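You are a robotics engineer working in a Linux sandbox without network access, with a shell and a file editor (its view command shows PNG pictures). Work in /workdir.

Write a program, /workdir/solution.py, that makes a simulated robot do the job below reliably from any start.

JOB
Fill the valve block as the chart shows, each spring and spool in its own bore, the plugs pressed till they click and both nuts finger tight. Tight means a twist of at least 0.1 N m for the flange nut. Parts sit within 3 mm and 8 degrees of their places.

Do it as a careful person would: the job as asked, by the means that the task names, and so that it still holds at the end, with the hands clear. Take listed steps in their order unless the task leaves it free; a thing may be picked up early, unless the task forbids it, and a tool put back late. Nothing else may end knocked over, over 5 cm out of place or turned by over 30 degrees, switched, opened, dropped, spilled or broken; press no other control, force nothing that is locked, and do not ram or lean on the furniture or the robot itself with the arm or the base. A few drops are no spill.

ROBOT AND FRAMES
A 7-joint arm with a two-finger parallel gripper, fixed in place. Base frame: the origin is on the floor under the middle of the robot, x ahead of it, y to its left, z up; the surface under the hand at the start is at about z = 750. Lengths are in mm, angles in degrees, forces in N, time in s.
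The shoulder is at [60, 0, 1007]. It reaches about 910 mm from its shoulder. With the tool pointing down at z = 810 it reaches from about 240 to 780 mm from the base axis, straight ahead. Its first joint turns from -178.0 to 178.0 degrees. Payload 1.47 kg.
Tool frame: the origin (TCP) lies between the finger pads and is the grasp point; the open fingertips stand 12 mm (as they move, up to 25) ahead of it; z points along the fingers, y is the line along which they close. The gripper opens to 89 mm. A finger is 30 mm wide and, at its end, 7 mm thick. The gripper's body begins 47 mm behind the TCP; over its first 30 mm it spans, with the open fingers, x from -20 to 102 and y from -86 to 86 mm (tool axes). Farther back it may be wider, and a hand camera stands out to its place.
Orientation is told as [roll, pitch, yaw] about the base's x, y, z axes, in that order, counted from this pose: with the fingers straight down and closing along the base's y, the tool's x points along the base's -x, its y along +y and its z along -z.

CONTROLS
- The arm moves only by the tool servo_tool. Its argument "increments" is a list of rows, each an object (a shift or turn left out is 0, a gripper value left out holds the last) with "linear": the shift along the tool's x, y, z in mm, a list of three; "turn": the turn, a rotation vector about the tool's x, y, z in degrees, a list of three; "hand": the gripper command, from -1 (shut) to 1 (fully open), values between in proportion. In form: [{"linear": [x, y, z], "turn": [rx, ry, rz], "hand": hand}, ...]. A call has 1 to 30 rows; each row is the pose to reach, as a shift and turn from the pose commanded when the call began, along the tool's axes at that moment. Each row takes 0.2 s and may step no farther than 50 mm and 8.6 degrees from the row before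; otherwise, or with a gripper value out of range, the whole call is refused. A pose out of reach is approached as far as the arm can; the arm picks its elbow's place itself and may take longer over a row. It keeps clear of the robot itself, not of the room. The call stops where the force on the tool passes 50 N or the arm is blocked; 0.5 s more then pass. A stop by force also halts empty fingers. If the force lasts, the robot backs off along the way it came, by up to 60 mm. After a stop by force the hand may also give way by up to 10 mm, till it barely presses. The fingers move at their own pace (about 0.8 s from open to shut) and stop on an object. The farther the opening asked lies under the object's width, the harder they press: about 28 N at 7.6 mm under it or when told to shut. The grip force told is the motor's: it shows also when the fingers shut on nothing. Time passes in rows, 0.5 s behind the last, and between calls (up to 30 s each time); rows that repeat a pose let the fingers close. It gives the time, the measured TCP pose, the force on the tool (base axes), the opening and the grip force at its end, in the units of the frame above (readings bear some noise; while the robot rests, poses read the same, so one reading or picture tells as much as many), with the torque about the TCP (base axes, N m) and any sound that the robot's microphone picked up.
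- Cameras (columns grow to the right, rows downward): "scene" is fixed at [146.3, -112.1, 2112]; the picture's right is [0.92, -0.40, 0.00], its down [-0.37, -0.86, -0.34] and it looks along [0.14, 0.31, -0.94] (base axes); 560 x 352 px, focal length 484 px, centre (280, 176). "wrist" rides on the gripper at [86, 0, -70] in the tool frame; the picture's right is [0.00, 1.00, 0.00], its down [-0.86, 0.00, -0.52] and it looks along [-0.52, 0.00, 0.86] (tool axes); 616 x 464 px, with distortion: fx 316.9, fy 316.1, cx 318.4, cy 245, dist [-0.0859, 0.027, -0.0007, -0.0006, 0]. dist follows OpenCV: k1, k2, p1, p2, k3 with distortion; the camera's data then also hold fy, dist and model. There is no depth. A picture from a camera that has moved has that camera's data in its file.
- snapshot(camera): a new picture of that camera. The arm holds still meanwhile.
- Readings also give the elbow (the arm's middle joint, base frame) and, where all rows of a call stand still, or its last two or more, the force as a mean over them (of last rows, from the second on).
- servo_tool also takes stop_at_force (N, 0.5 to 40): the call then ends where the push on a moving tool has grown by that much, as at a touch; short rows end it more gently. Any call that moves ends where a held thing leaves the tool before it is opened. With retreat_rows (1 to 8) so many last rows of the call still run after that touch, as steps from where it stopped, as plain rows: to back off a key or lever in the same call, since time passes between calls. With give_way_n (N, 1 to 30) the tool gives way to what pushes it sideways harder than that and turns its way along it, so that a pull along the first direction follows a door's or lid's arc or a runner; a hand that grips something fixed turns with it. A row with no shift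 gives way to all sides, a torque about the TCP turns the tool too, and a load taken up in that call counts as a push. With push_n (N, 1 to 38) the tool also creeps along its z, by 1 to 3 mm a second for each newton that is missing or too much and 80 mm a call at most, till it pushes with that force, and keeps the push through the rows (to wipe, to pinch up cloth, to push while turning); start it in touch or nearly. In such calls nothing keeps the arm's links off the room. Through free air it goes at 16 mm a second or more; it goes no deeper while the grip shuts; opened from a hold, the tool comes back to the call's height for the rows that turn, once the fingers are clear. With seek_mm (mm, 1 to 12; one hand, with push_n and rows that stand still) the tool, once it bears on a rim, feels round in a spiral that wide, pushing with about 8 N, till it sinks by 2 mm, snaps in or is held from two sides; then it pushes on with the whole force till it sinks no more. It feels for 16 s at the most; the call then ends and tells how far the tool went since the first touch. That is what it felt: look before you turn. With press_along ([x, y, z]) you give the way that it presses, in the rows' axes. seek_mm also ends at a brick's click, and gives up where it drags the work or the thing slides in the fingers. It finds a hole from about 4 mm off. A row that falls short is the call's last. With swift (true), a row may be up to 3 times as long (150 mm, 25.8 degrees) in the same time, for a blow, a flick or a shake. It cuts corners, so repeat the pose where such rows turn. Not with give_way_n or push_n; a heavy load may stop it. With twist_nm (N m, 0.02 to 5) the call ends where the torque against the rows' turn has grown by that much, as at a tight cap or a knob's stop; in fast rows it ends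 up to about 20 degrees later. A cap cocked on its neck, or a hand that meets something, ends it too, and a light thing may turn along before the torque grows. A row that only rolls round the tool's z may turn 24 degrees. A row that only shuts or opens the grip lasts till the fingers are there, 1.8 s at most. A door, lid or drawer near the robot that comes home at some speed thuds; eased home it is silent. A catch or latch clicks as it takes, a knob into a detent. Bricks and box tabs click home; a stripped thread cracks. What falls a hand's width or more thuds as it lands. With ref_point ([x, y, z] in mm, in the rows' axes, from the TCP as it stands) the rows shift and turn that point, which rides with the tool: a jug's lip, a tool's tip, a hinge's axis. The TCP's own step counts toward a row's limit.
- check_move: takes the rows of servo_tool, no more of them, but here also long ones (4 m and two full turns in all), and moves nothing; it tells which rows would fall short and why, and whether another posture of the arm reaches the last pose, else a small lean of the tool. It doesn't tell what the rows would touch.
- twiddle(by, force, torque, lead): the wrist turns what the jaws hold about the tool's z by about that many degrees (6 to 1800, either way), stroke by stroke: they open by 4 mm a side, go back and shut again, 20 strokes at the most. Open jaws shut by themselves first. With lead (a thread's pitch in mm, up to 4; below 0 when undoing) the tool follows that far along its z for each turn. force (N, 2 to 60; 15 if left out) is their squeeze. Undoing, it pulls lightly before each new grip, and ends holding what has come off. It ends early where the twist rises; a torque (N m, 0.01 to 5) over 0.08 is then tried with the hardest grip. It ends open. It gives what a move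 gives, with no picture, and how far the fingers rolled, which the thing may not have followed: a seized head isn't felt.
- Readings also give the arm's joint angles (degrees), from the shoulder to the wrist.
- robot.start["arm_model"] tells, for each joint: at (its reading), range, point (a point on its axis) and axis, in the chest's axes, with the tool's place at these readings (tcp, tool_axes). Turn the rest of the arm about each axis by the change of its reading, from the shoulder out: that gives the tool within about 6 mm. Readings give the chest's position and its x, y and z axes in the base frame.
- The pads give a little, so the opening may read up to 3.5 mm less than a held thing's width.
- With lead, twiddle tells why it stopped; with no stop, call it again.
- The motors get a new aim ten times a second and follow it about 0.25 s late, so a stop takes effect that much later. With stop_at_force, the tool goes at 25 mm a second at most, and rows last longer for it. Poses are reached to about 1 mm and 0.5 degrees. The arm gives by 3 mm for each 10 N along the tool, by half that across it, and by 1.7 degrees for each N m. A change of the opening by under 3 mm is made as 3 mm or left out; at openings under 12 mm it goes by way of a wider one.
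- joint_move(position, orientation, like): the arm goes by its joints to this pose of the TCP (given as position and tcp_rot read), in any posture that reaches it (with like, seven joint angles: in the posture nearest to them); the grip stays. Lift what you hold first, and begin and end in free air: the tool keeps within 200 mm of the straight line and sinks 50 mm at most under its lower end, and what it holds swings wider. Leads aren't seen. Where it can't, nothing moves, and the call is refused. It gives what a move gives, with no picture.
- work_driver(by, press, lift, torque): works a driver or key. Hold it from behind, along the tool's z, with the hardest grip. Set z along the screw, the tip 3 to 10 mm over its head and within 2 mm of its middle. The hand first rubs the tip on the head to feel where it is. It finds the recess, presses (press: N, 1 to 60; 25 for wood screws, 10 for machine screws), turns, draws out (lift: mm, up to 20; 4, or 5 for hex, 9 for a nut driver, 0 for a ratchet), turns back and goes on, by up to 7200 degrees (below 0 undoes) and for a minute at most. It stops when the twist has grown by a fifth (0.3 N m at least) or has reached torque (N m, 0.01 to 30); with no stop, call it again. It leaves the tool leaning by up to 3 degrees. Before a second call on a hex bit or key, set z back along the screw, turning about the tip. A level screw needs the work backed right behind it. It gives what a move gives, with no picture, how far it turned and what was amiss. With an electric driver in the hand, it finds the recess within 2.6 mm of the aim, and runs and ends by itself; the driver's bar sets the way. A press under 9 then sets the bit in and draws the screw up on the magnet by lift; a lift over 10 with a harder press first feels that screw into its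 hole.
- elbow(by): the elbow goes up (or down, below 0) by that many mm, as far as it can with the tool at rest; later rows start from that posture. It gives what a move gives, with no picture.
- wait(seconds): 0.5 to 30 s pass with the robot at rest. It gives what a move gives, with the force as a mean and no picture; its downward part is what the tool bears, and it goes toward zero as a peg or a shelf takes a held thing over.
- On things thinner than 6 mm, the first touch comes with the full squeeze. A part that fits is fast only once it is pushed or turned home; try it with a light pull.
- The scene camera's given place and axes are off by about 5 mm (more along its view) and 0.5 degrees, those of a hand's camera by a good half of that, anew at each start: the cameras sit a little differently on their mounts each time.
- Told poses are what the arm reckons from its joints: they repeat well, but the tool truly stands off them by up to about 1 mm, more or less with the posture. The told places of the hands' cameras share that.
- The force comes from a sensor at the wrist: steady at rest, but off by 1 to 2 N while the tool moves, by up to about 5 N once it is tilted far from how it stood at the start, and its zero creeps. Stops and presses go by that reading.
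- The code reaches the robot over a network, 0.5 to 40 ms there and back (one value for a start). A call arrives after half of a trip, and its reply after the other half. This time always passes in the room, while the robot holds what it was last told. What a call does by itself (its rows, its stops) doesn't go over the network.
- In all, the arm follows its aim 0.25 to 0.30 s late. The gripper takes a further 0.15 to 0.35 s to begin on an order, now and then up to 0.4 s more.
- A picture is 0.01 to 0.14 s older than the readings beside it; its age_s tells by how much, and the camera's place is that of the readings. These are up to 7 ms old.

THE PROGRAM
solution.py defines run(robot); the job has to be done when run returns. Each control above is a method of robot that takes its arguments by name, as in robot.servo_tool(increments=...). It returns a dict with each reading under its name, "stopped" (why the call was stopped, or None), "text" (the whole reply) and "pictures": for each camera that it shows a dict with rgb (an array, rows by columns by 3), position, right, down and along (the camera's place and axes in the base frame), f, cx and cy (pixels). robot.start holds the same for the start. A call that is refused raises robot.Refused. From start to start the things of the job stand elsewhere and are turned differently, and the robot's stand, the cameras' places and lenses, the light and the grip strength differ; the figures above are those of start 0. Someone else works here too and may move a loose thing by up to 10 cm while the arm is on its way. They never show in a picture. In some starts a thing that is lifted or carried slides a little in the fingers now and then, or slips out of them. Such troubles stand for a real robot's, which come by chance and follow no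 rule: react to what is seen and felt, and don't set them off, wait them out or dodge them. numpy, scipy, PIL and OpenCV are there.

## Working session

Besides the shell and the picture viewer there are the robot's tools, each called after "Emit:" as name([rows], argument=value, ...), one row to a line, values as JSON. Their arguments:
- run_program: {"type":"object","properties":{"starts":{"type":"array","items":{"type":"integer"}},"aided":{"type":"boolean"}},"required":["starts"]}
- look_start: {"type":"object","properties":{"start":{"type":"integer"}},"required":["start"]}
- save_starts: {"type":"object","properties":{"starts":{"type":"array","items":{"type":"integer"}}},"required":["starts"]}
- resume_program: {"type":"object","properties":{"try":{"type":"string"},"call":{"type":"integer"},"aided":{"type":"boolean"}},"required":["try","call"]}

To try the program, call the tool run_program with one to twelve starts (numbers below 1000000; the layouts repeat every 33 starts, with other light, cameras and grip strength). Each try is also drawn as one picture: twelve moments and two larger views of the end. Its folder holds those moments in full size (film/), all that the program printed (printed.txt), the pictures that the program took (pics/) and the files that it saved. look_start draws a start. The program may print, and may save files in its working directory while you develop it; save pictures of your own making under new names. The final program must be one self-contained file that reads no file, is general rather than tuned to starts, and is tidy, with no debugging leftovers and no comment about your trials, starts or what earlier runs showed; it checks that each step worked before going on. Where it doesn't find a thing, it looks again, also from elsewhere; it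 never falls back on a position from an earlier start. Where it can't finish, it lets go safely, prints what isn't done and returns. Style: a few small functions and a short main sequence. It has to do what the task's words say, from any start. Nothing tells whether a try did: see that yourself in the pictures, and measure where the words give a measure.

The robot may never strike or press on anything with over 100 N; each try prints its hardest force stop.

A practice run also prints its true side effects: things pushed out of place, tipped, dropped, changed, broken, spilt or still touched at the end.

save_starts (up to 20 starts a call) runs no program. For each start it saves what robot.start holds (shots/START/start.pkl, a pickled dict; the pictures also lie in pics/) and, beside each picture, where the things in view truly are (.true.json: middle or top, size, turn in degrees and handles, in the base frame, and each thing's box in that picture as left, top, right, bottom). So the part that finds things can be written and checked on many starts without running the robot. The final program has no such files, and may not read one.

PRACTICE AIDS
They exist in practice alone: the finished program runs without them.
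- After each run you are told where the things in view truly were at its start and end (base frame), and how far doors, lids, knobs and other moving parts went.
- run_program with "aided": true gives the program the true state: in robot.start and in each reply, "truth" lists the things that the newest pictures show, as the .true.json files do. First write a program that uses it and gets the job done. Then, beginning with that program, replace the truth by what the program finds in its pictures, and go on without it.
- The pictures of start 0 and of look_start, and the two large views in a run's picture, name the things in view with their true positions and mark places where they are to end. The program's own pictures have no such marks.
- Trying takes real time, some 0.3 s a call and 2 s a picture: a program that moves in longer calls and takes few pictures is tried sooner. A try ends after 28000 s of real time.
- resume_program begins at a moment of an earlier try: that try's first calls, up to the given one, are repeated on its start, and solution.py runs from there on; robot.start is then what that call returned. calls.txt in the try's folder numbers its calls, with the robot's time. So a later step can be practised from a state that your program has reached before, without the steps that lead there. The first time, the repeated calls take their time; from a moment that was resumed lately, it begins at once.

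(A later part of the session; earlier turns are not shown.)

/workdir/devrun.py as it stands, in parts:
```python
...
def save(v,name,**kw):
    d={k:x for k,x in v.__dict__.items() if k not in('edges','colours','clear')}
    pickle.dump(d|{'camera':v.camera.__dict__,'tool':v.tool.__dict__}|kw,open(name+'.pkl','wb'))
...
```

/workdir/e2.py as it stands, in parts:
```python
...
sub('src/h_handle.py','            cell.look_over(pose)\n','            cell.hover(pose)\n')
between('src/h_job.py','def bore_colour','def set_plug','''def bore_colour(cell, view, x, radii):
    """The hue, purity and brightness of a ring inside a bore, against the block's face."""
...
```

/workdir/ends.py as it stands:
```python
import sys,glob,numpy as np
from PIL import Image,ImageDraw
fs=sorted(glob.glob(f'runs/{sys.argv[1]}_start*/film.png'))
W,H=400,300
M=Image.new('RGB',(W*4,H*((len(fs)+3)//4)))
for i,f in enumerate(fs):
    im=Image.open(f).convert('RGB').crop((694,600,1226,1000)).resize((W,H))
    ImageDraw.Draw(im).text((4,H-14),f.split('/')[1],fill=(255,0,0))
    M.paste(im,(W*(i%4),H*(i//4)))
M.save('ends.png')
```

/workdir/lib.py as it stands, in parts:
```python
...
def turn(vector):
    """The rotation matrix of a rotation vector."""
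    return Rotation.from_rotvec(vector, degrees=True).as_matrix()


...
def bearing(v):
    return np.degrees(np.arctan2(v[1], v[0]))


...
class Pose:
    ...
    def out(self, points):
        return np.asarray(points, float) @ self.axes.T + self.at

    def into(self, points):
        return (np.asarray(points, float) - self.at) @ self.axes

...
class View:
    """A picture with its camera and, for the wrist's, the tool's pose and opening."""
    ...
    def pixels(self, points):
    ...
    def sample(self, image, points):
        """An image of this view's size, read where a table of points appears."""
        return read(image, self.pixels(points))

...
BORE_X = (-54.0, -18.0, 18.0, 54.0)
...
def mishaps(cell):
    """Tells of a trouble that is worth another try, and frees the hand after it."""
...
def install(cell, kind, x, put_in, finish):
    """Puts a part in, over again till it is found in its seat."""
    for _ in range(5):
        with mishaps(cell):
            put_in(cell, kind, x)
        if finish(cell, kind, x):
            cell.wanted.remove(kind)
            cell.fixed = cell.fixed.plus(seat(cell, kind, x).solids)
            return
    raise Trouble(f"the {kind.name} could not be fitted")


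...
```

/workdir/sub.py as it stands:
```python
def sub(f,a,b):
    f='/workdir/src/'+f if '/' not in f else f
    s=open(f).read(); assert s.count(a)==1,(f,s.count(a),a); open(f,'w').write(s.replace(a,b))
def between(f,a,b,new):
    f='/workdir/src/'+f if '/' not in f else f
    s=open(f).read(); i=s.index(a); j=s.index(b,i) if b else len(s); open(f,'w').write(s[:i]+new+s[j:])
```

Emit:
run_program(starts=[132,135,138,141,144,147,150,153,156,159,162,136])

```text
start 132: the program ran to its end; ended at 1598 s after 725 calls; force stops 0; side effects: none; picture: runs/038_start132/film.png
truly, at the start (base frame, mm): purple spring middle [476.0, 225.0, 761.0], turned -93.0 degrees; gold spool middle [366.0, 174.0, 771.0], turned 30.0 degrees; blue spring middle [224.0, 239.0, 763.0], turned -150.0 degrees; silver spool middle [520.0, 359.0, 769.0], turned -3.0 degrees; yellow spring middle [302.0, 179.0, 760.0], turned -73.0 degrees; red spool middle [105.0, 511.0, 772.0], turned -154.0 degrees; green spring middle [213.0, 585.0, 762.0], turned 117.0 degrees; black spool middle [235.0, 622.0, 770.0], turned -132.0 degrees; retaining bar middle [566.0, 120.0, 764.0], turned -45.0 degrees; bore plug middle [418.0, 145.0, 760.0], turned 114.0 degrees; bore plug middle [372.0, 261.0, 760.0], turned -113.0 degrees; bore plug middle [545.0, 222.0, 760.0], turned 75.0 degrees; bore plug middle [308.0, 273.0, 760.0], turned -157.0 degrees; flange nut middle [481.0, 103.0, 755.0], turned 161.0 degrees; flange nut middle [552.0, -56.0, 755.0], turned -79.0 degrees; seal kit middle [85.0, 594.0, 759.0], turned 41.0 degrees
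truly, at the end (base frame, mm): retaining bar middle [459.0, 332.0, 849.0], turned -45.0 degrees; flange nut middle [403.0, 389.0, 857.0], turned 168.0 degrees; flange nut middle [516.0, 276.0, 857.0], turned -87.0 degrees; valve chart middle [575.0, 515.0, 908.0], turned -51.0 degrees
truly, parts that move: blue mailer right inner wall turns from 90 (shut) to 0 (open) degrees: 0 at the start, 0 to 0 on the way, 0 at the end
The valve block is filled, its plugs have clicked and both nuts are tight.

start 135: the program ran to its end; ended at 2136 s after 1095 calls; force stops 0; side effects: none; picture: runs/038_start135/film.png
truly, at the start (base frame, mm): purple spring middle [338.0, 298.0, 761.0], turned -93.0 degrees; gold spool middle [413.0, 482.0, 771.0], turned 67.0 degrees; blue spring middle [401.0, 525.0, 763.0], turned 10.0 degrees; silver spool middle [568.0, 250.0, 769.0], turned 83.0 degrees; yellow spring middle [472.0, 227.0, 760.0], turned 166.0 degrees; red spool middle [389.0, 301.0, 772.0], turned -67.0 degrees; green spring middle [334.0, 576.0, 762.0], turned -169.0 degrees; black spool middle [495.0, 366.0, 758.0], turned 136.0 degrees; retaining bar middle [672.0, 156.0, 764.0], turned -45.0 degrees; bore plug middle [407.0, 360.0, 760.0], turned -114.0 degrees; bore plug middle [493.0, 120.0, 760.0], turned 139.0 degrees; bore plug middle [744.0, 221.0, 760.0], turned 123.0 degrees; bore plug middle [818.0, 180.0, 760.0], turned -23.0 degrees; flange nut middle [688.0, -37.0, 755.0], turned -26.0 degrees; flange nut middle [512.0, 262.0, 755.0], turned -72.0 degrees; seal kit middle [191.0, 629.0, 759.0], turned 41.0 degrees
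truly, at the end (base frame, mm): retaining bar middle [565.0, 368.0, 849.0], turned -45.0 degrees; flange nut middle [622.0, 311.0, 857.0], turned -28.0 degrees; flange nut middle [509.0, 424.0, 857.0], turned -53.0 degrees; valve chart middle [605.0, 580.0, 908.0], turned -47.0 degrees
truly, parts that move: blue mailer right inner wall turns from 90 (shut) to 0 (open) degrees: 0 at the start, 0 to 0 on the way, 0 at the end; blue mailer right wall top turns from 90 (shut) to 0 (open) degrees: 0 at the start, 0 to 0 on the way, 0 at the end; blue mailer right back ear turns from 90 (shut) to 0 (open) degrees: 0 at the start, 0 to 0 on the way, 0 at the end; blue mailer right lid wing turns from 90 (shut) to 0 (open) degrees: 0 at the start, 0 to 0 on the way, 0 at the end; blue mailer back wall turns from 90 (shut) to 0 (open) degrees: -0 at the start, -0 to -0 on the way, -0 at the end
Mishap: the gold spool slipped out of the fingers.
Mishap: the gold spool slipped out of the fingers.
Mishap: the gold spool slipped out of the fingers.
Mishap: the silver spool slipped out of the fingers.
The valve block is filled, its plugs have clicked and both nuts are tight.

start 138: the program ran to its end; ended at 1643 s after 748 calls; force stops 0; side effects: none; picture: runs/038_start138/film.png
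truly, at the start (base frame, mm): purple spring middle [531.0, 271.0, 761.0], turned -117.0 degrees; gold spool middle [524.0, 230.0, 771.0], turned -83.0 degrees; blue spring middle [566.0, 259.0, 758.0], turned -91.0 degrees; silver spool middle [393.0, 632.0, 769.0], turned 177.0 degrees; yellow spring middle [488.0, 215.0, 760.0], turned -136.0 degrees; red spool middle [447.0, 230.0, 772.0], turned 21.0 degrees; green spring middle [410.0, 346.0, 762.0], turned -179.0 degrees; black spool middle [599.0, 93.0, 770.0], turned -41.0 degrees; retaining bar middle [535.0, 35.0, 764.0], turned -90.0 degrees; bore plug middle [510.0, 175.0, 760.0], turned 154.0 degrees; bore plug middle [406.0, 12.0, 760.0], turned 167.0 degrees; bore plug middle [616.0, -61.0, 760.0], turned 115.0 degrees; bore plug middle [719.0, 88.0, 760.0], turned -2.0 degrees; flange nut middle [467.0, 330.0, 755.0], turned -152.0 degrees; flange nut middle [568.0, 308.0, 755.0], turned 137.0 degrees; valve chart middle [807.0, 363.0, 908.0], turned -69.0 degrees
truly, at the end (base frame, mm): retaining bar middle [610.0, 261.0, 849.0], turned -90.0 degrees; flange nut middle [610.0, 340.0, 857.0], turned 154.0 degrees; flange nut middle [610.0, 180.0, 857.0], turned -28.0 degrees; valve chart middle [807.0, 363.0, 908.0], turned -69.0 degrees
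The valve block is filled, its plugs have clicked and both nuts are tight.

start 141: the program ran to its end; ended at 1740 s after 834 calls; force stops 0; side effects: none; picture: runs/038_start141/film.png
truly, at the start (base frame, mm): purple spring middle [419.0, 271.0, 761.0], turned 63.0 degrees; gold spool middle [440.0, 457.0, 771.0], turned -72.0 degrees; blue spring middle [499.0, 190.0, 763.0], turned 75.0 degrees; silver spool middle [366.0, 291.0, 769.0], turned -72.0 degrees; red spool middle [463.0, 516.0, 772.0], turned 154.0 degrees; green spring middle [480.0, 340.0, 762.0], turned 114.0 degrees; black spool middle [515.0, 300.0, 770.0], turned -138.0 degrees; retaining bar middle [707.0, 120.0, 764.0], turned -45.0 degrees; bore plug middle [650.0, 73.0, 760.0], turned 99.0 degrees; bore plug middle [706.0, 336.0, 760.0], turned -115.0 degrees; bore plug middle [551.0, 201.0, 760.0], turned -61.0 degrees; bore plug middle [743.0, 181.0, 760.0], turned 109.0 degrees; flange nut middle [615.0, 205.0, 755.0], turned -43.0 degrees; flange nut middle [644.0, 393.0, 755.0], turned 20.0 degrees
truly, at the end (base frame, mm): retaining bar middle [602.0, 332.0, 849.0], turned -45.0 degrees; flange nut middle [544.0, 389.0, 857.0], turned -53.0 degrees; flange nut middle [658.0, 276.0, 857.0], turned 153.0 degrees; valve chart middle [681.0, 562.0, 908.0], turned -41.0 degrees
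truly, parts that move: blue mailer right inner wall turns from 90 (shut) to 0 (open) degrees: 0 at the start, 0 to 0 on the way, 0 at the end
Mishap: the fingers missed the green spring.
The valve block is filled, its plugs have clicked and both nuts are tight.

start 144: the program ran to its end; ended at 1772 s after 806 calls; force stops 0; side effects: none; picture: runs/038_start144/film.png
truly, at the start (base frame, mm): purple spring middle [448.0, 425.0, 757.0], turned 121.0 degrees; gold spool middle [490.0, 505.0, 771.0], turned -123.0 degrees; blue spring middle [639.0, 116.0, 763.0], turned -141.0 degrees; silver spool middle [641.0, 338.0, 769.0], turned -22.0 degrees; red spool middle [432.0, 510.0, 772.0], turned 99.0 degrees; green spring middle [489.0, 124.0, 762.0], turned 42.0 degrees; black spool middle [446.0, 355.0, 758.0], turned -90.0 degrees; retaining bar middle [485.0, -115.0, 764.0], turned -90.0 degrees; bore plug middle [390.0, 176.0, 760.0], turned -151.0 degrees; bore plug middle [576.0, -124.0, 760.0], turned 117.0 degrees; bore plug middle [419.0, 81.0, 760.0], turned 42.0 degrees; bore plug middle [625.0, -8.0, 760.0], turned 37.0 degrees; flange nut middle [437.0, 154.0, 755.0], turned -144.0 degrees; flange nut middle [515.0, 67.0, 755.0], turned 27.0 degrees; pinion pin middle [420.0, -344.0, 772.0], turned -90.0 degrees; pinion pin middle [420.0, -388.0, 772.0], turned -90.0 degrees
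truly, at the end (base frame, mm): retaining bar middle [560.0, 111.0, 849.0], turned 90.0 degrees; flange nut middle [560.0, 190.0, 857.0], turned 159.0 degrees; flange nut middle [560.0, 30.0, 857.0], turned 4.0 degrees; valve chart middle [785.0, 65.0, 908.0], turned -92.0 degrees
truly, parts that move: blue mailer right inner wall turns from 90 (shut) to 0 (open) degrees: 0 at the start, 0 to 0 on the way, 0 at the end; blue mailer right wall top turns from 90 (shut) to 0 (open) degrees: 0 at the start, 0 to 0 on the way, 0 at the end; blue mailer right outer wall turns from 90 (shut) to 0 (open) degrees: -0 at the start, -0 to -0 on the way, -0 at the end; blue mailer right front ear turns from 90 (shut) to 0 (open) degrees: -0 at the start, -0 to -0 on the way, -0 at the end; blue mailer right back ear turns from 90 (shut) to 0 (open) degrees: 0 at the start, 0 to 0 on the way, 0 at the end
The valve block is filled, its plugs have clicked and both nuts are tight.

start 147: the program ran to its end; ended at 1674 s after 803 calls; force stops 0; side effects: none; picture: runs/038_start147/film.png
truly, at the start (base frame, mm): purple spring middle [368.0, 339.0, 761.0], turned 176.0 degrees; gold spool middle [492.0, 410.0, 771.0], turned -148.0 degrees; blue spring middle [407.0, 277.0, 763.0], turned -96.0 degrees; silver spool middle [444.0, 177.0, 769.0], turned -147.0 degrees; yellow spring middle [494.0, 479.0, 760.0], turned -169.0 degrees; red spool middle [410.0, 431.0, 772.0], turned 11.0 degrees; green spring middle [466.0, 249.0, 762.0], turned 52.0 degrees; black spool middle [599.0, 556.0, 770.0], turned 31.0 degrees; retaining bar middle [435.0, 35.0, 764.0], turned -90.0 degrees; bore plug middle [564.0, 389.0, 760.0], turned 91.0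 degrees; bore plug middle [302.0, 110.0, 760.0], turned 156.0 degrees; bore plug middle [516.0, -102.0, 760.0], turned 105.0 degrees; bore plug middle [365.0, 47.0, 760.0], turned 167.0 degrees; flange nut middle [561.0, 95.0, 755.0], turned 20.0 degrees; flange nut middle [569.0, 217.0, 755.0], turned -34.0 degrees; pinion pin middle [370.0, -194.0, 772.0], turned -90.0 degrees
truly, at the end (base frame, mm): retaining bar middle [510.0, 261.0, 849.0], turned -90.0 degrees; flange nut middle [510.0, 340.0, 857.0], turned 8.0 degrees; flange nut middle [510.0, 180.0, 857.0], turned 139.0 degrees; valve chart middle [746.0, 272.0, 908.0], turned -79.0 degrees
truly, parts that move: blue mailer right inner wall turns from 90 (shut) to 0 (open) degrees: 0 at the start, 0 to 0 on the way, 0 at the end
Mishap: the fingers missed the green spring.
The valve block is filled, its plugs have clicked and both nuts are tight.

start 150: the program ran to its end; ended at 1950 s after 938 calls; force stops 0; side effects: none; picture: runs/038_start150/film.png
truly, at the start (base frame, mm): purple spring middle [330.0, 536.0, 757.0], turned -108.0 degrees; blue spring middle [583.0, 313.0, 763.0], turned 135.0 degrees; silver spool middle [277.0, 443.0, 769.0], turned 76.0 degrees; yellow spring middle [330.0, 500.0, 760.0], turned -13.0 degrees; red spool middle [304.0, 394.0, 772.0], turned 12.0 degrees; green spring middle [441.0, 574.0, 762.0], turned -34.0 degrees; black spool middle [602.0, 209.0, 770.0], turned 176.0 degrees; retaining bar middle [742.0, 156.0, 764.0], turned -45.0 degrees; bore plug middle [660.0, 80.0, 760.0], turned -10.0 degrees; bore plug middle [573.0, 253.0, 760.0], turned 173.0 degrees; bore plug middle [858.0, 213.0, 760.0], turned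 -179.0 degrees; bore plug middle [637.0, 131.0, 760.0], turned -89.0 degrees; flange nut middle [566.0, 360.0, 755.0], turned -87.0 degrees; flange nut middle [740.0, 235.0, 755.0], turned -148.0 degrees
truly, at the end (base frame, mm): retaining bar middle [636.0, 367.0, 849.0], turned -45.0 degrees; flange nut middle [693.0, 311.0, 857.0], turned -89.0 degrees; flange nut middle [580.0, 424.0, 857.0], turned -145.0 degrees; valve chart middle [789.0, 524.0, 908.0], turned -62.0 degrees
truly, parts that move: blue mailer right inner wall turns from 90 (shut) to 0 (open) degrees: 0 at the start, 0 to 0 on the way, 0 at the end
The valve block is filled, its plugs have clicked and both nuts are tight.

start 153: the program ran to its end; ended at 1688 s after 764 calls; force stops 0; side effects: none; picture: runs/038_start153/film.png
truly, at the start (base frame, mm): purple spring middle [193.0, 584.0, 761.0], turned 114.0 degrees; gold spool middle [184.0, 674.0, 771.0], turned 78.0 degrees; blue spring middle [192.0, 305.0, 763.0], turned -165.0 degrees; silver spool middle [177.0, 462.0, 769.0], turned 82.0 degrees; red spool middle [289.0, 566.0, 772.0], turned 62.0 degrees; green spring middle [136.0, 656.0, 762.0], turned 102.0 degrees; black spool middle [507.0, 316.0, 758.0], turned 50.0 degrees; retaining bar middle [495.0, 191.0, 764.0], turned -45.0 degrees; bore plug middle [497.0, 18.0, 760.0], turned 162.0 degrees; bore plug middle [279.0, 284.0, 760.0], turned 131.0 degrees; bore plug middle [283.0, 413.0, 760.0], turned -82.0 degrees; bore plug middle [545.0, 356.0, 760.0], turned 73.0 degrees; flange nut middle [505.0, 102.0, 755.0], turned 62.0 degrees; flange nut middle [384.0, 296.0, 755.0], turned 14.0 degrees; pinion pin middle [611.0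, -17.0, 772.0], turned -45.0 degrees
truly, at the end (base frame, mm): retaining bar middle [390.0, 403.0, 849.0], turned 135.0 degrees; flange nut middle [332.0, 460.0, 857.0], turned 63.0 degrees; flange nut middle [445.0, 346.0, 857.0], turned 137.0 degrees; valve chart middle [504.0, 594.0, 908.0], turned -45.0 degrees
truly, parts that move: blue mailer right inner wall turns from 90 (shut) to 0 (open) degrees: 0 at the start, 0 to 0 on the way, 0 at the end
The valve block is filled, its plugs have clicked and both nuts are tight.

start 156: the program ran to its end; ended at 1526 s after 724 calls; force stops 0; side effects: none; picture: runs/038_start156/film.png
truly, at the start (base frame, mm): gold spool middle [388.0, 443.0, 771.0], turned -161.0 degrees; blue spring middle [255.0, 339.0, 763.0], turned 144.0 degrees; silver spool middle [408.0, 275.0, 769.0], turned -145.0 degrees; yellow spring middle [653.0, 207.0, 760.0], turned 44.0 degrees; red spool middle [333.0, 529.0, 772.0], turned 82.0 degrees; green spring middle [372.0, 203.0, 762.0], turned 167.0 degrees; black spool middle [466.0, 304.0, 770.0], turned -82.0 degrees; retaining bar middle [636.0, 120.0, 764.0], turned -45.0 degrees; bore plug middle [519.0, 437.0, 760.0], turned -111.0 degrees; bore plug middle [608.0, 30.0, 760.0], turned 10.0 degrees; bore plug middle [745.0, 161.0, 760.0], turned -46.0 degrees; bore plug middle [685.0, -45.0, 760.0], turned 152.0 degrees; flange nut middle [662.0, 252.0, 755.0], turned 106.0 degrees; flange nut middle [422.0, 207.0, 755.0], turned 43.0 degrees
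truly, at the end (base frame, mm): retaining bar middle [530.0, 332.0, 849.0], turned -45.0 degrees; flange nut middle [474.0, 389.0, 857.0], turned 140.0 degrees; flange nut middle [587.0, 276.0, 857.0], turned 17.0 degrees; valve chart middle [713.0, 479.0, 908.0], turned -56.0 degrees
truly, parts that move: blue mailer right inner wall turns from 90 (shut) to 0 (open) degrees: 0 at the start, 0 to 0 on the way, 0 at the end; blue mailer right wall top turns from 90 (shut) to 0 (open) degrees: 0 at the start, 0 to 0 on the way, 0 at the end; blue mailer right back ear turns from 90 (shut) to 0 (open) degrees: 0 at the start, 0 to 0 on the way, 0 at the end; blue mailer right front ear turns from 90 (shut) to 0 (open) degrees: -0 at the start, -0 to -0 on the way, -0 at the end; blue mailer right outer wall turns from 90 (shut) to 0 (open) degrees: -0 at the start, -0 to -0 on the way, -0 at the end; blue mailer right lid wing turns from 90 (shut) to 0 (open) degrees: 0 at the start, 0 to 0 on the way, 0 at the end
The valve block is filled, its plugs have clicked and both nuts are tight.

start 159: the program ran to its end; ended at 1857 s after 877 calls; force stops 0; side effects: none; picture: runs/038_start159/film.png
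truly, at the start (base frame, mm): purple spring middle [466.0, 32.0, 761.0], turned -52.0 degrees; gold spool middle [664.0, 42.0, 757.0], turned 103.0 degrees; blue spring middle [456.0, 126.0, 763.0], turned -103.0 degrees; silver spool middle [394.0, 42.0, 769.0], turned 53.0 degrees; yellow spring middle [580.0, 370.0, 760.0], turned -24.0 degrees; red spool middle [403.0, 234.0, 772.0], turned -70.0 degrees; green spring middle [676.0, 311.0, 762.0], turned 31.0 degrees; black spool middle [433.0, 297.0, 770.0], turned 80.0 degrees; retaining bar middle [535.0, -165.0, 764.0], turned -90.0 degrees; bore plug middle [654.0, -306.0, 760.0], turned 30.0 degrees; bore plug middle [692.0, -72.0, 760.0], turned 107.0 degrees; bore plug middle [522.0, -298.0, 760.0], turned -41.0 degrees; bore plug middle [474.0, 74.0, 760.0], turned 157.0 degrees; flange nut middle [646.0, 262.0, 755.0], turned 13.0 degrees; flange nut middle [621.0, -188.0, 755.0], turned 36.0 degrees; seal kit middle [530.0, 510.0, 759.0], turned -4.0 degrees
truly, at the end (base frame, mm): retaining bar middle [609.0, 60.0, 849.0], turned 90.0 degrees; flange nut middle [610.0, 140.0, 857.0], turned -41.0 degrees; flange nut middle [610.0, -20.0, 857.0], turned 27.0 degrees; valve chart middle [843.0, 71.0, 908.0], turned -96.0 degrees
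truly, parts that move: blue mailer right inner wall turns from 90 (shut) to 0 (open) degrees: 0 at the start, 0 to 0 on the way, 0 at the end
Mishap: the fingers missed the yellow spring.
The valve block is filled, its plugs have clicked and both nuts are tight.

start 162: the program ran to its end; ended at 1732 s after 810 calls; force stops 0; side effects: none; picture: runs/038_start162/film.png
truly, at the start (base frame, mm): purple spring middle [481.0, 281.0, 761.0], turned 67.0 degrees; gold spool middle [576.0, -36.0, 771.0], turned -111.0 degrees; blue spring middle [436.0, 69.0, 763.0], turned 98.0 degrees; silver spool middle [729.0, -158.0, 769.0], turned 31.0 degrees; yellow spring middle [465.0, 206.0, 760.0], turned 44.0 degrees; red spool middle [644.0, 26.0, 778.0], turned -100.0 degrees; green spring middle [421.0, 183.0, 762.0], turned 84.0 degrees; black spool middle [455.0, -95.0, 770.0], turned -82.0 degrees; retaining bar middle [585.0, -315.0, 764.0], turned -90.0 degrees; bore plug middle [480.0, -21.0, 760.0], turned 147.0 degrees; bore plug middle [483.0, -471.0, 760.0], turned -165.0 degrees; bore plug middle [585.0, -89.0, 760.0], turned 11.0 degrees; bore plug middle [503.0, -175.0, 760.0], turned 140.0 degrees; flange nut middle [451.0, -292.0, 755.0], turned 75.0 degrees; flange nut middle [546.0, -472.0, 755.0], turned 38.0 degrees
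truly, at the end (base frame, mm): retaining bar middle [661.0, -90.0, 849.0], turned -90.0 degrees; flange nut middle [660.0, -170.0, 857.0], turned 62.0 degrees; flange nut middle [660.0, -10.0, 857.0], turned 63.0 degrees; valve chart middle [894.0, -49.0, 908.0], turned -102.0 degrees
truly, parts that move: blue mailer right inner wall turns from 90 (shut) to 0 (open) degrees: 0 at the start, 0 to 0 on the way, 0 at the end; blue mailer right wall top turns from 90 (shut) to 0 (open) degrees: 0 at the start, 0 to 0 on the way, 0 at the end; blue mailer right front ear turns from 90 (shut) to 0 (open) degrees: -0 at the start, -0 to -0 on the way, -0 at the end; blue mailer right outer wall turns from 90 (shut) to 0 (open) degrees: -0 at the start, -0 to -0 on the way, -0 at the end
Mishap: the fingers missed the purple spring.
The valve block is filled, its plugs have clicked and both nuts are tight.

start 136: the program ran to its end; ended at 1580 s after 732 calls; force stops 0; side effects: none; picture: runs/038_start136/film.png
truly, at the start (base frame, mm): purple spring middle [393.0, 562.0, 761.0], turned 0.0 degrees; gold spool middle [206.0, 462.0, 775.0], turned 109.0 degrees; blue spring middle [4.0, 591.0, 763.0], turned -3.0 degrees; silver spool middle [469.0, 505.0, 769.0], turned -166.0 degrees; yellow spring middle [130.0, 759.0, 760.0], turned -129.0 degrees; red spool middle [257.0, 440.0, 772.0], turned 87.0 degrees; green spring middle [324.0, 573.0, 768.0], turned 165.0 degrees; black spool middle [209.0, 372.0, 770.0], turned -86.0 degrees; retaining bar middle [495.0, 262.0, 764.0], turned -45.0 degrees; bore plug middle [668.0, 476.0, 760.0], turned -113.0 degrees; bore plug middle [278.0, 387.0, 760.0], turned -148.0 degrees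; bore plug middle [600.0, 163.0, 760.0], turned 135.0 degrees; bore plug middle [659.0, 260.0, 760.0], turned 109.0 degrees; flange nut middle [286.0, 596.0, 755.0], turned 160.0 degrees; flange nut middle [377.0, 238.0, 755.0], turned -46.0 degrees; pinion pin middle [611.0, 54.0, 772.0], turned -45.0 degrees
truly, at the end (base frame, mm): retaining bar middle [388.0, 474.0, 849.0], turned 135.0 degrees; flange nut middle [332.0, 530.0, 857.0], turned 124.0 degrees; flange nut middle [445.0, 417.0, 857.0], turned -59.0 degrees; valve chart middle [517.0, 695.0, 908.0], turned -41.0 degrees
The valve block is filled, its plugs have clicked and both nuts are tight.
```

```bash
cd /workdir
E="{132:((403,389),(516,276)),135:((509,424),(622,311)),136:((332,530),(445,417)),138:((610,340),(610,180)),141:((544,389),(658,276)),144:((560,190),(560,30)),147:((510,340),(510,180)),150:((580,424),(693,311)),153:((332,460),(445,346)),156:((474,389),(587,276)),159:((610,140),(610,-20)),162:((660,-10),(660,-170))}"
python bores.py 038 "$E" | tr '\n' ' '; python ends.py 038
cat > plugs.py <<'P'
import sys,glob,json,numpy as np,cv2
from PIL import Image
import lib
ends=eval(sys.argv[2]);tiles=[]
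for s,(a,b) in ends.items():
    a,b=np.array(a,float),np.array(b,float);m=(a+b)/2;u=(b-a)/np.linalg.norm(b-a)
    blk=lib.Pose(np.r_[m,834.],lib.turn(lib.UP*lib.bearing(u)))
    best=None
    for f in sorted(glob.glob(f'runs/{sys.argv[1]}_start{s}/pics/*_wrist.json'),key=lambda f:int(f.split('/')[-1].split('_')[0]))[-16:]:
        j=json.load(open(f));j['rgb']=np.array(Image.open(f[:-4]+'png').convert('RGB'));v=lib.View(j)
        e=blk.into(v.camera.at);px=v.pixels(blk.out([[-70,0,6],[70,0,6]]))
        if (px>5).all() and (px<[610,400]).all():
            sc=abs(e[1])/np.linalg.norm(e)
            if best is None or sc>=best[0]-0.02: best=(sc,v,np.sign(e[1]))
    _,v,sg=best
    x,z=np.meshgrid(np.arange(-100,100,.4),np.arange(40,-20,-.4))
    t=v.sample(v.rgb,blk.out(np.stack([x,0*x+sg*10,z],-1)))
    t=np.ascontiguousarray(t);cv2.putText(t,str(s),(2,14),0,0.5,(255,0,0),1);tiles.append(t)
Image.fromarray(np.vstack([np.hstack(tiles[i:i+3]) for i in range(0,len(tiles),3)])).save('plugs.png')
P
python plugs.py 038 "$E"; for d in runs/038_start*; do echo -n "$(grep -c twiddle $d/calls.txt) "; done
```

```text
132 9 135 13 136 8 138 8 141 9 144 8 147 10 150 8 153 9 156 9 159 10 162 9 6 6 6 6 6 6 6 6 6 6 6 6 
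```

View /workdir/bores.png

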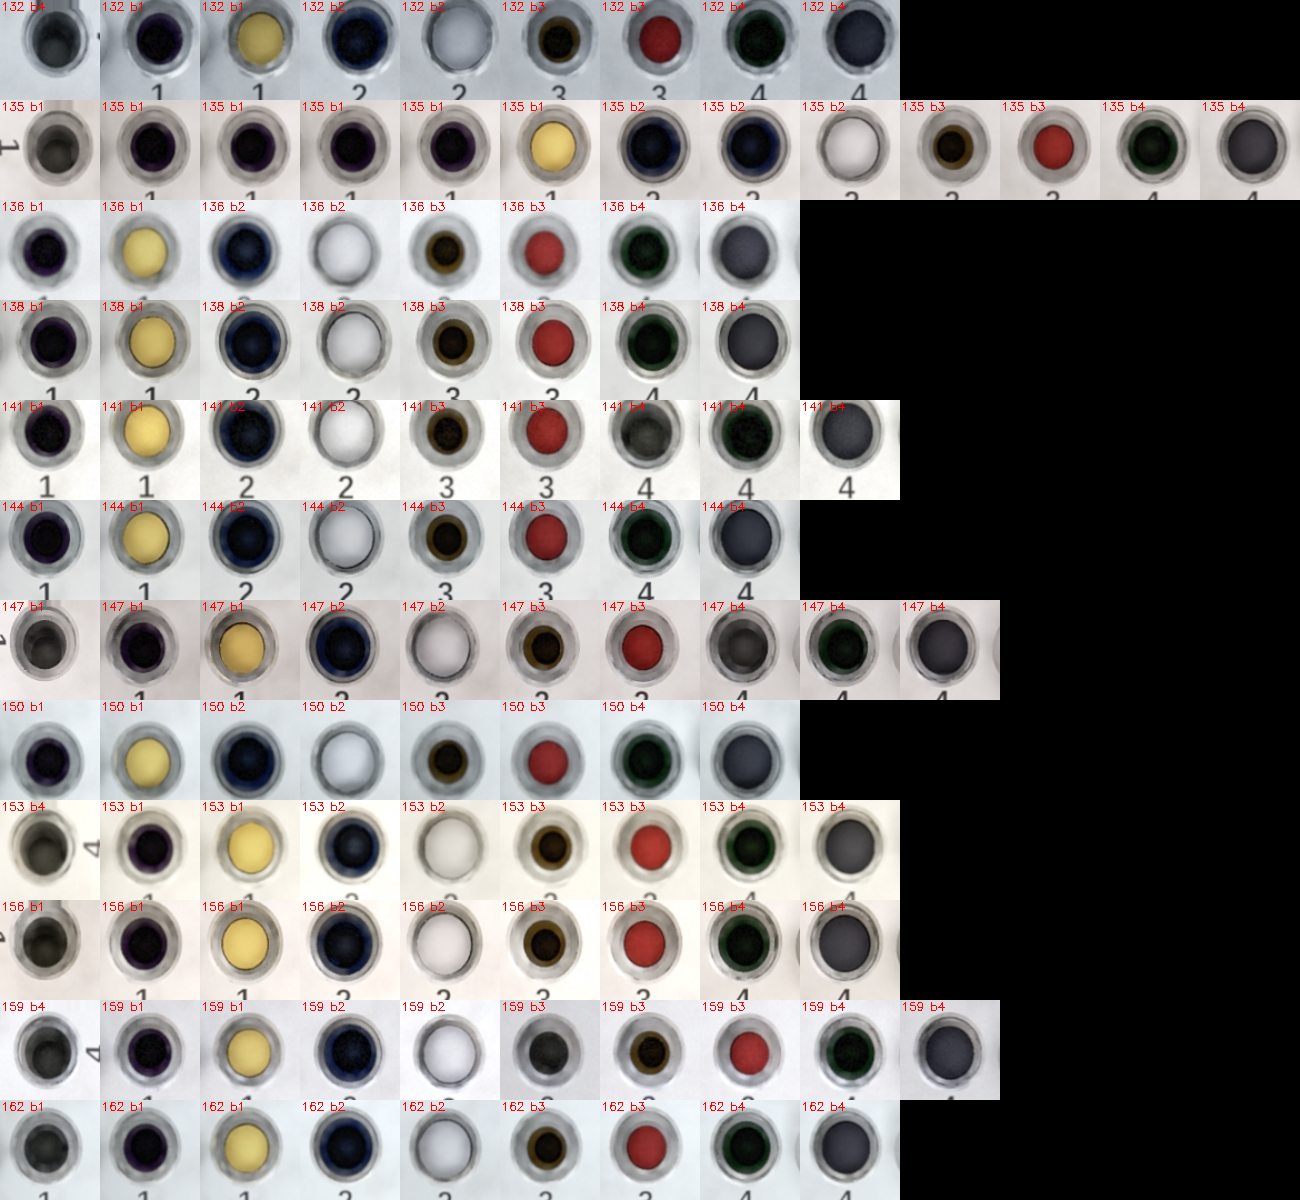

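View /workdir/plugs.png

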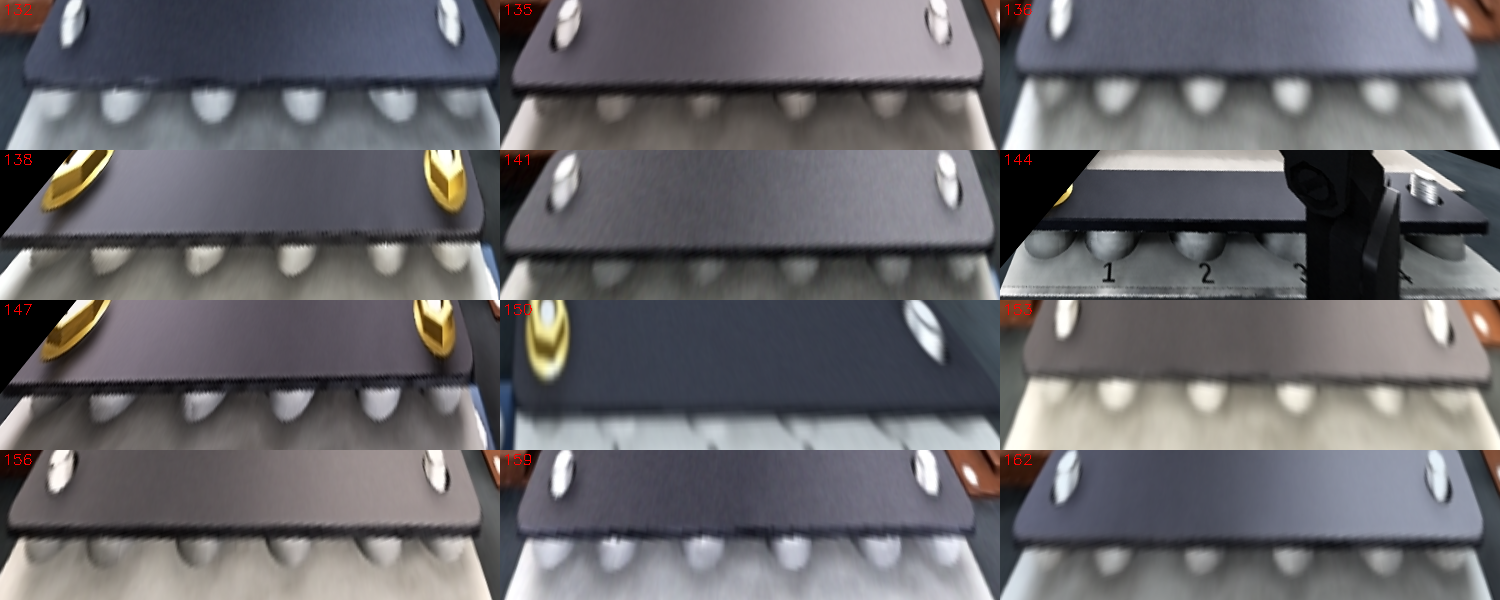

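View /workdir/ends.png

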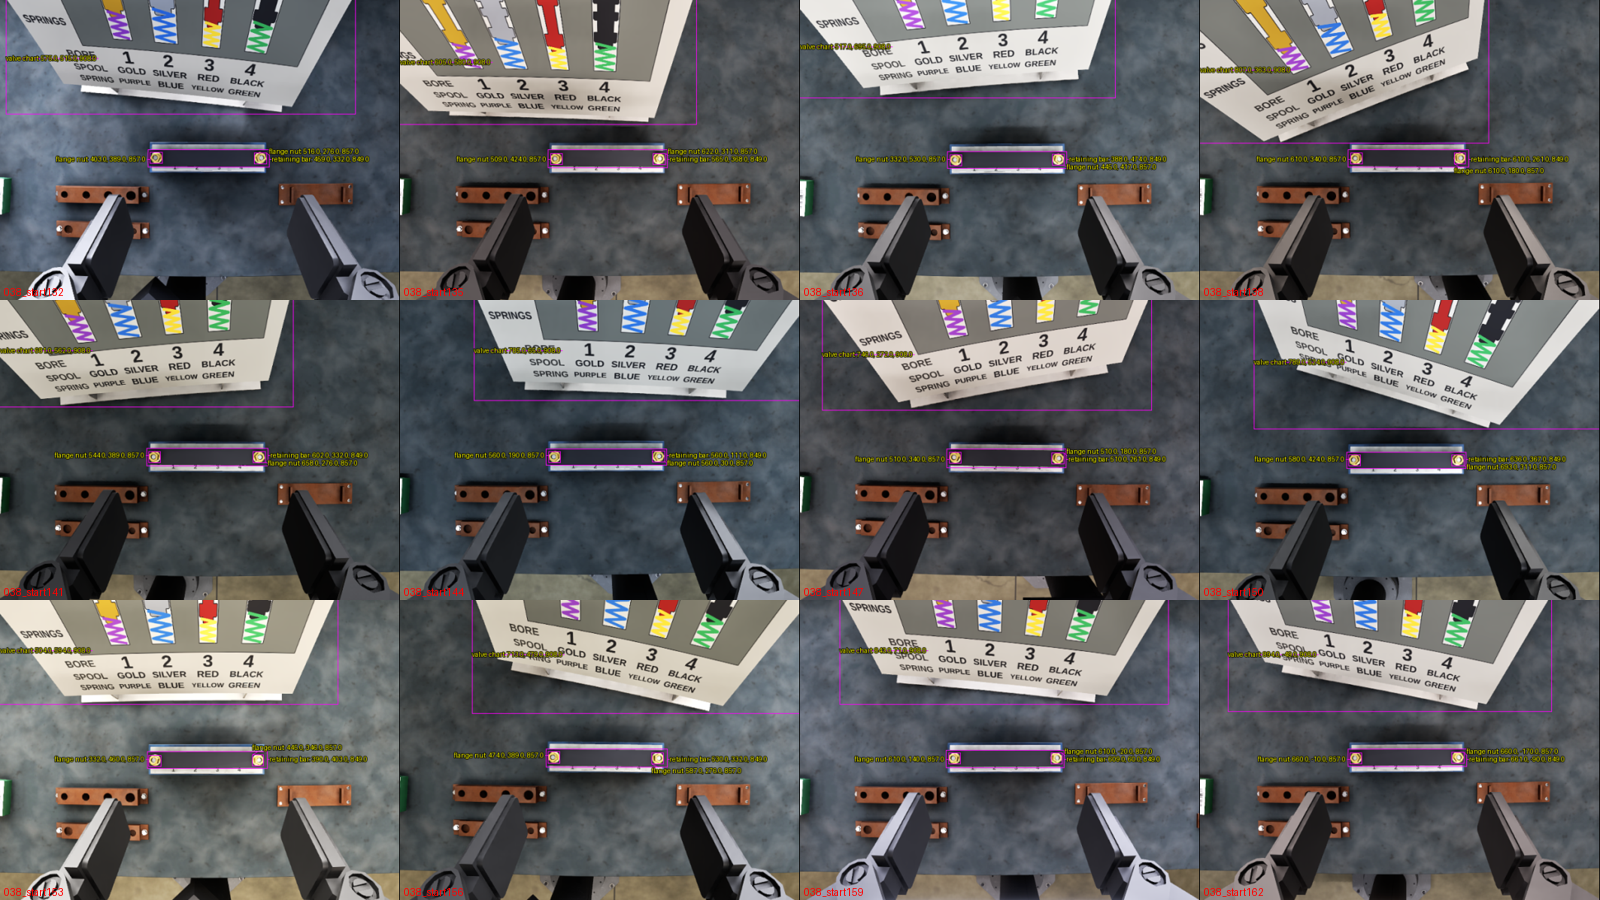

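```bash
cd /workdir && cat > miss.py <<'P'
import sys,glob,json,numpy as np,cv2
from PIL import Image
import lib
cases={141:((544,389),(658,276),3,(480,340)),147:((510,340),(510,180),3,(466,249)),159:((610,140),(610,-20),2,(580,370)),162:((660,-10),(660,-170),0,(481,281))}
rows=[]
for s,(a,b,n,p0) in cases.items():
    a,b=np.array(a,float),np.array(b,float);m=(a+b)/2;u=(b-a)/np.linalg.norm(b-a);c=m+u*lib.BORE_X[n]
    fs=sorted(glob.glob(f'runs/038_start{s}/pics/*_wrist.json'),key=lambda f:int(f.split('/')[-1].split('_')[0]))
    J=[json.load(open(f)) for f in fs]
    i=next(i for i,j in enumerate(J) if i>16 and np.linalg.norm(np.array(j['position'][:2])-c)<7 and abs(j['position'][2]-954)<12)
    tiles=[]
    for k in (i-2,i-1,i+1,i+2):
        im=np.array(Image.open(fs[k][:-4]+'png').convert('RGB'));v=lib.View(dict(J[k],rgb=im))
        px=v.pixels(np.array([*p0,762.]));cv2.circle(im,tuple(int(q) for q in px),30,(255,0,0),1)
        cv2.putText(im,f'{s} {fs[k].split("/")[-1][:4]} '+('before' if k<i else 'after'),(4,24),0,0.8,(255,0,0),2)
        tiles.append(cv2.resize(im,(360,270),interpolation=cv2.INTER_AREA))
    rows.append(np.hstack(tiles))
Image.fromarray(np.vstack(rows)).save('m.png')
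P
python miss.py
```

```text
(no output)
```

View /workdir/m.png

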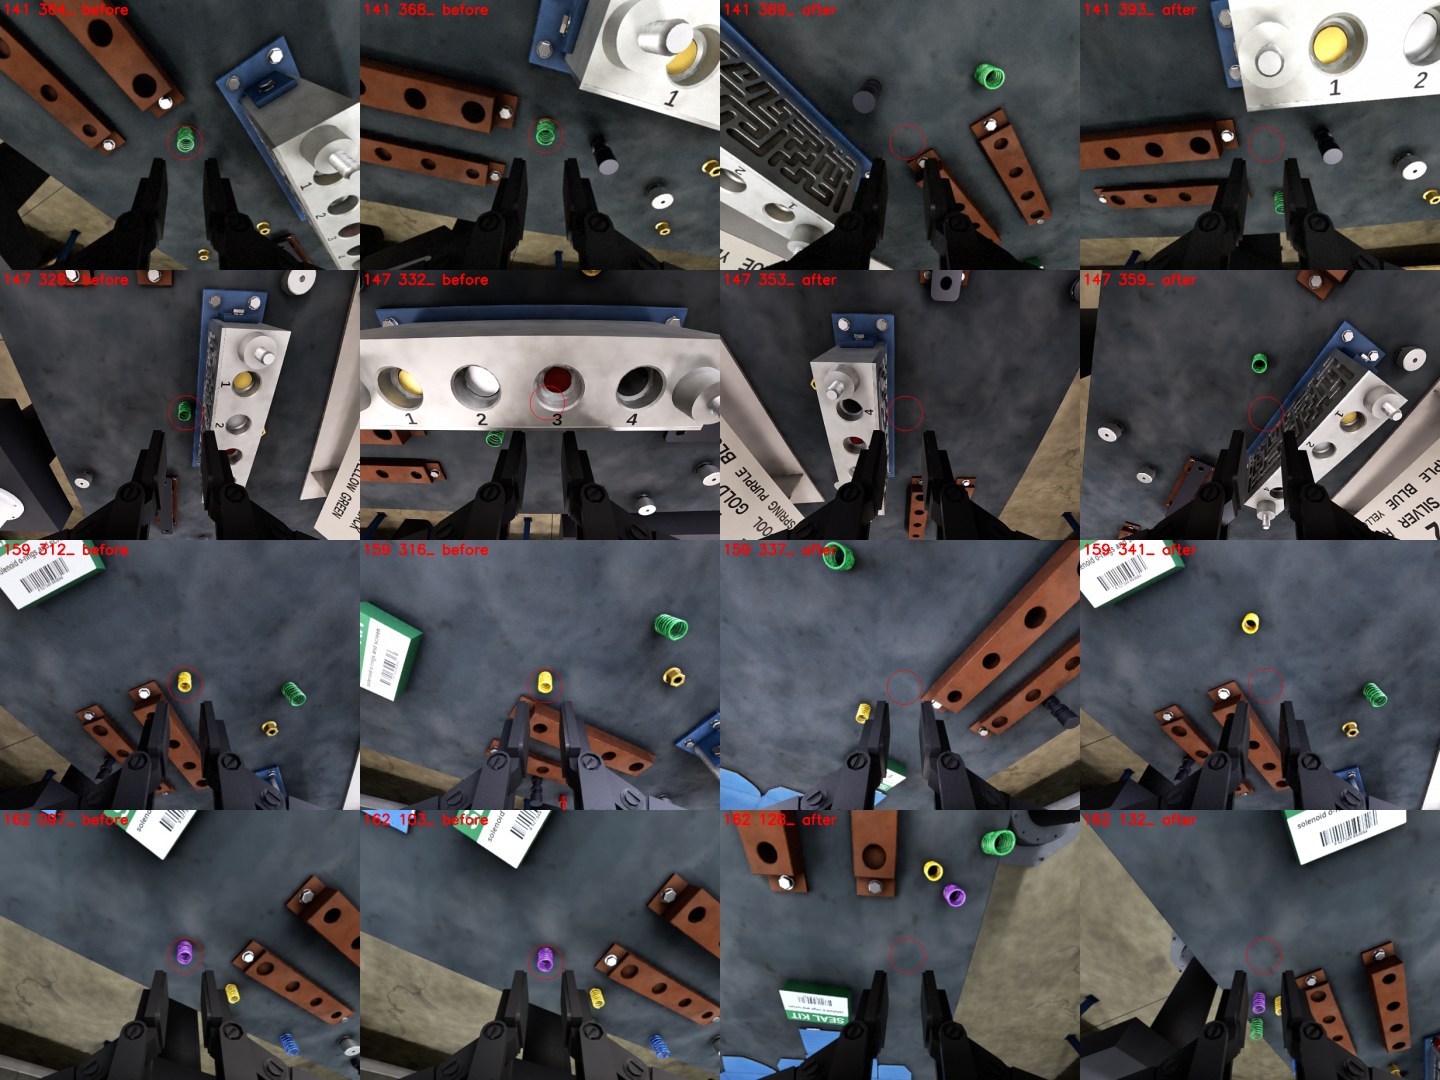

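```bash
cd /workdir && python - <<'E'
from sub import sub
sub('src/h_job.py','''    for _ in range(5):
        with mishaps(cell):
            put_in''','''    for _ in range(9):
        with mishaps(cell):
            put_in''')
E
./build.sh && cp lib.py solution.py && cp lib.py final_v3.py && python -c "import solution" && diff final_v2.py solution.py; md5sum solution.py
```

```text
1566c1566
<     for _ in range(5):
---
>     for _ in range(9):
368cb1b8bb3ad82de3cfc22dde5a1a82  solution.py
```

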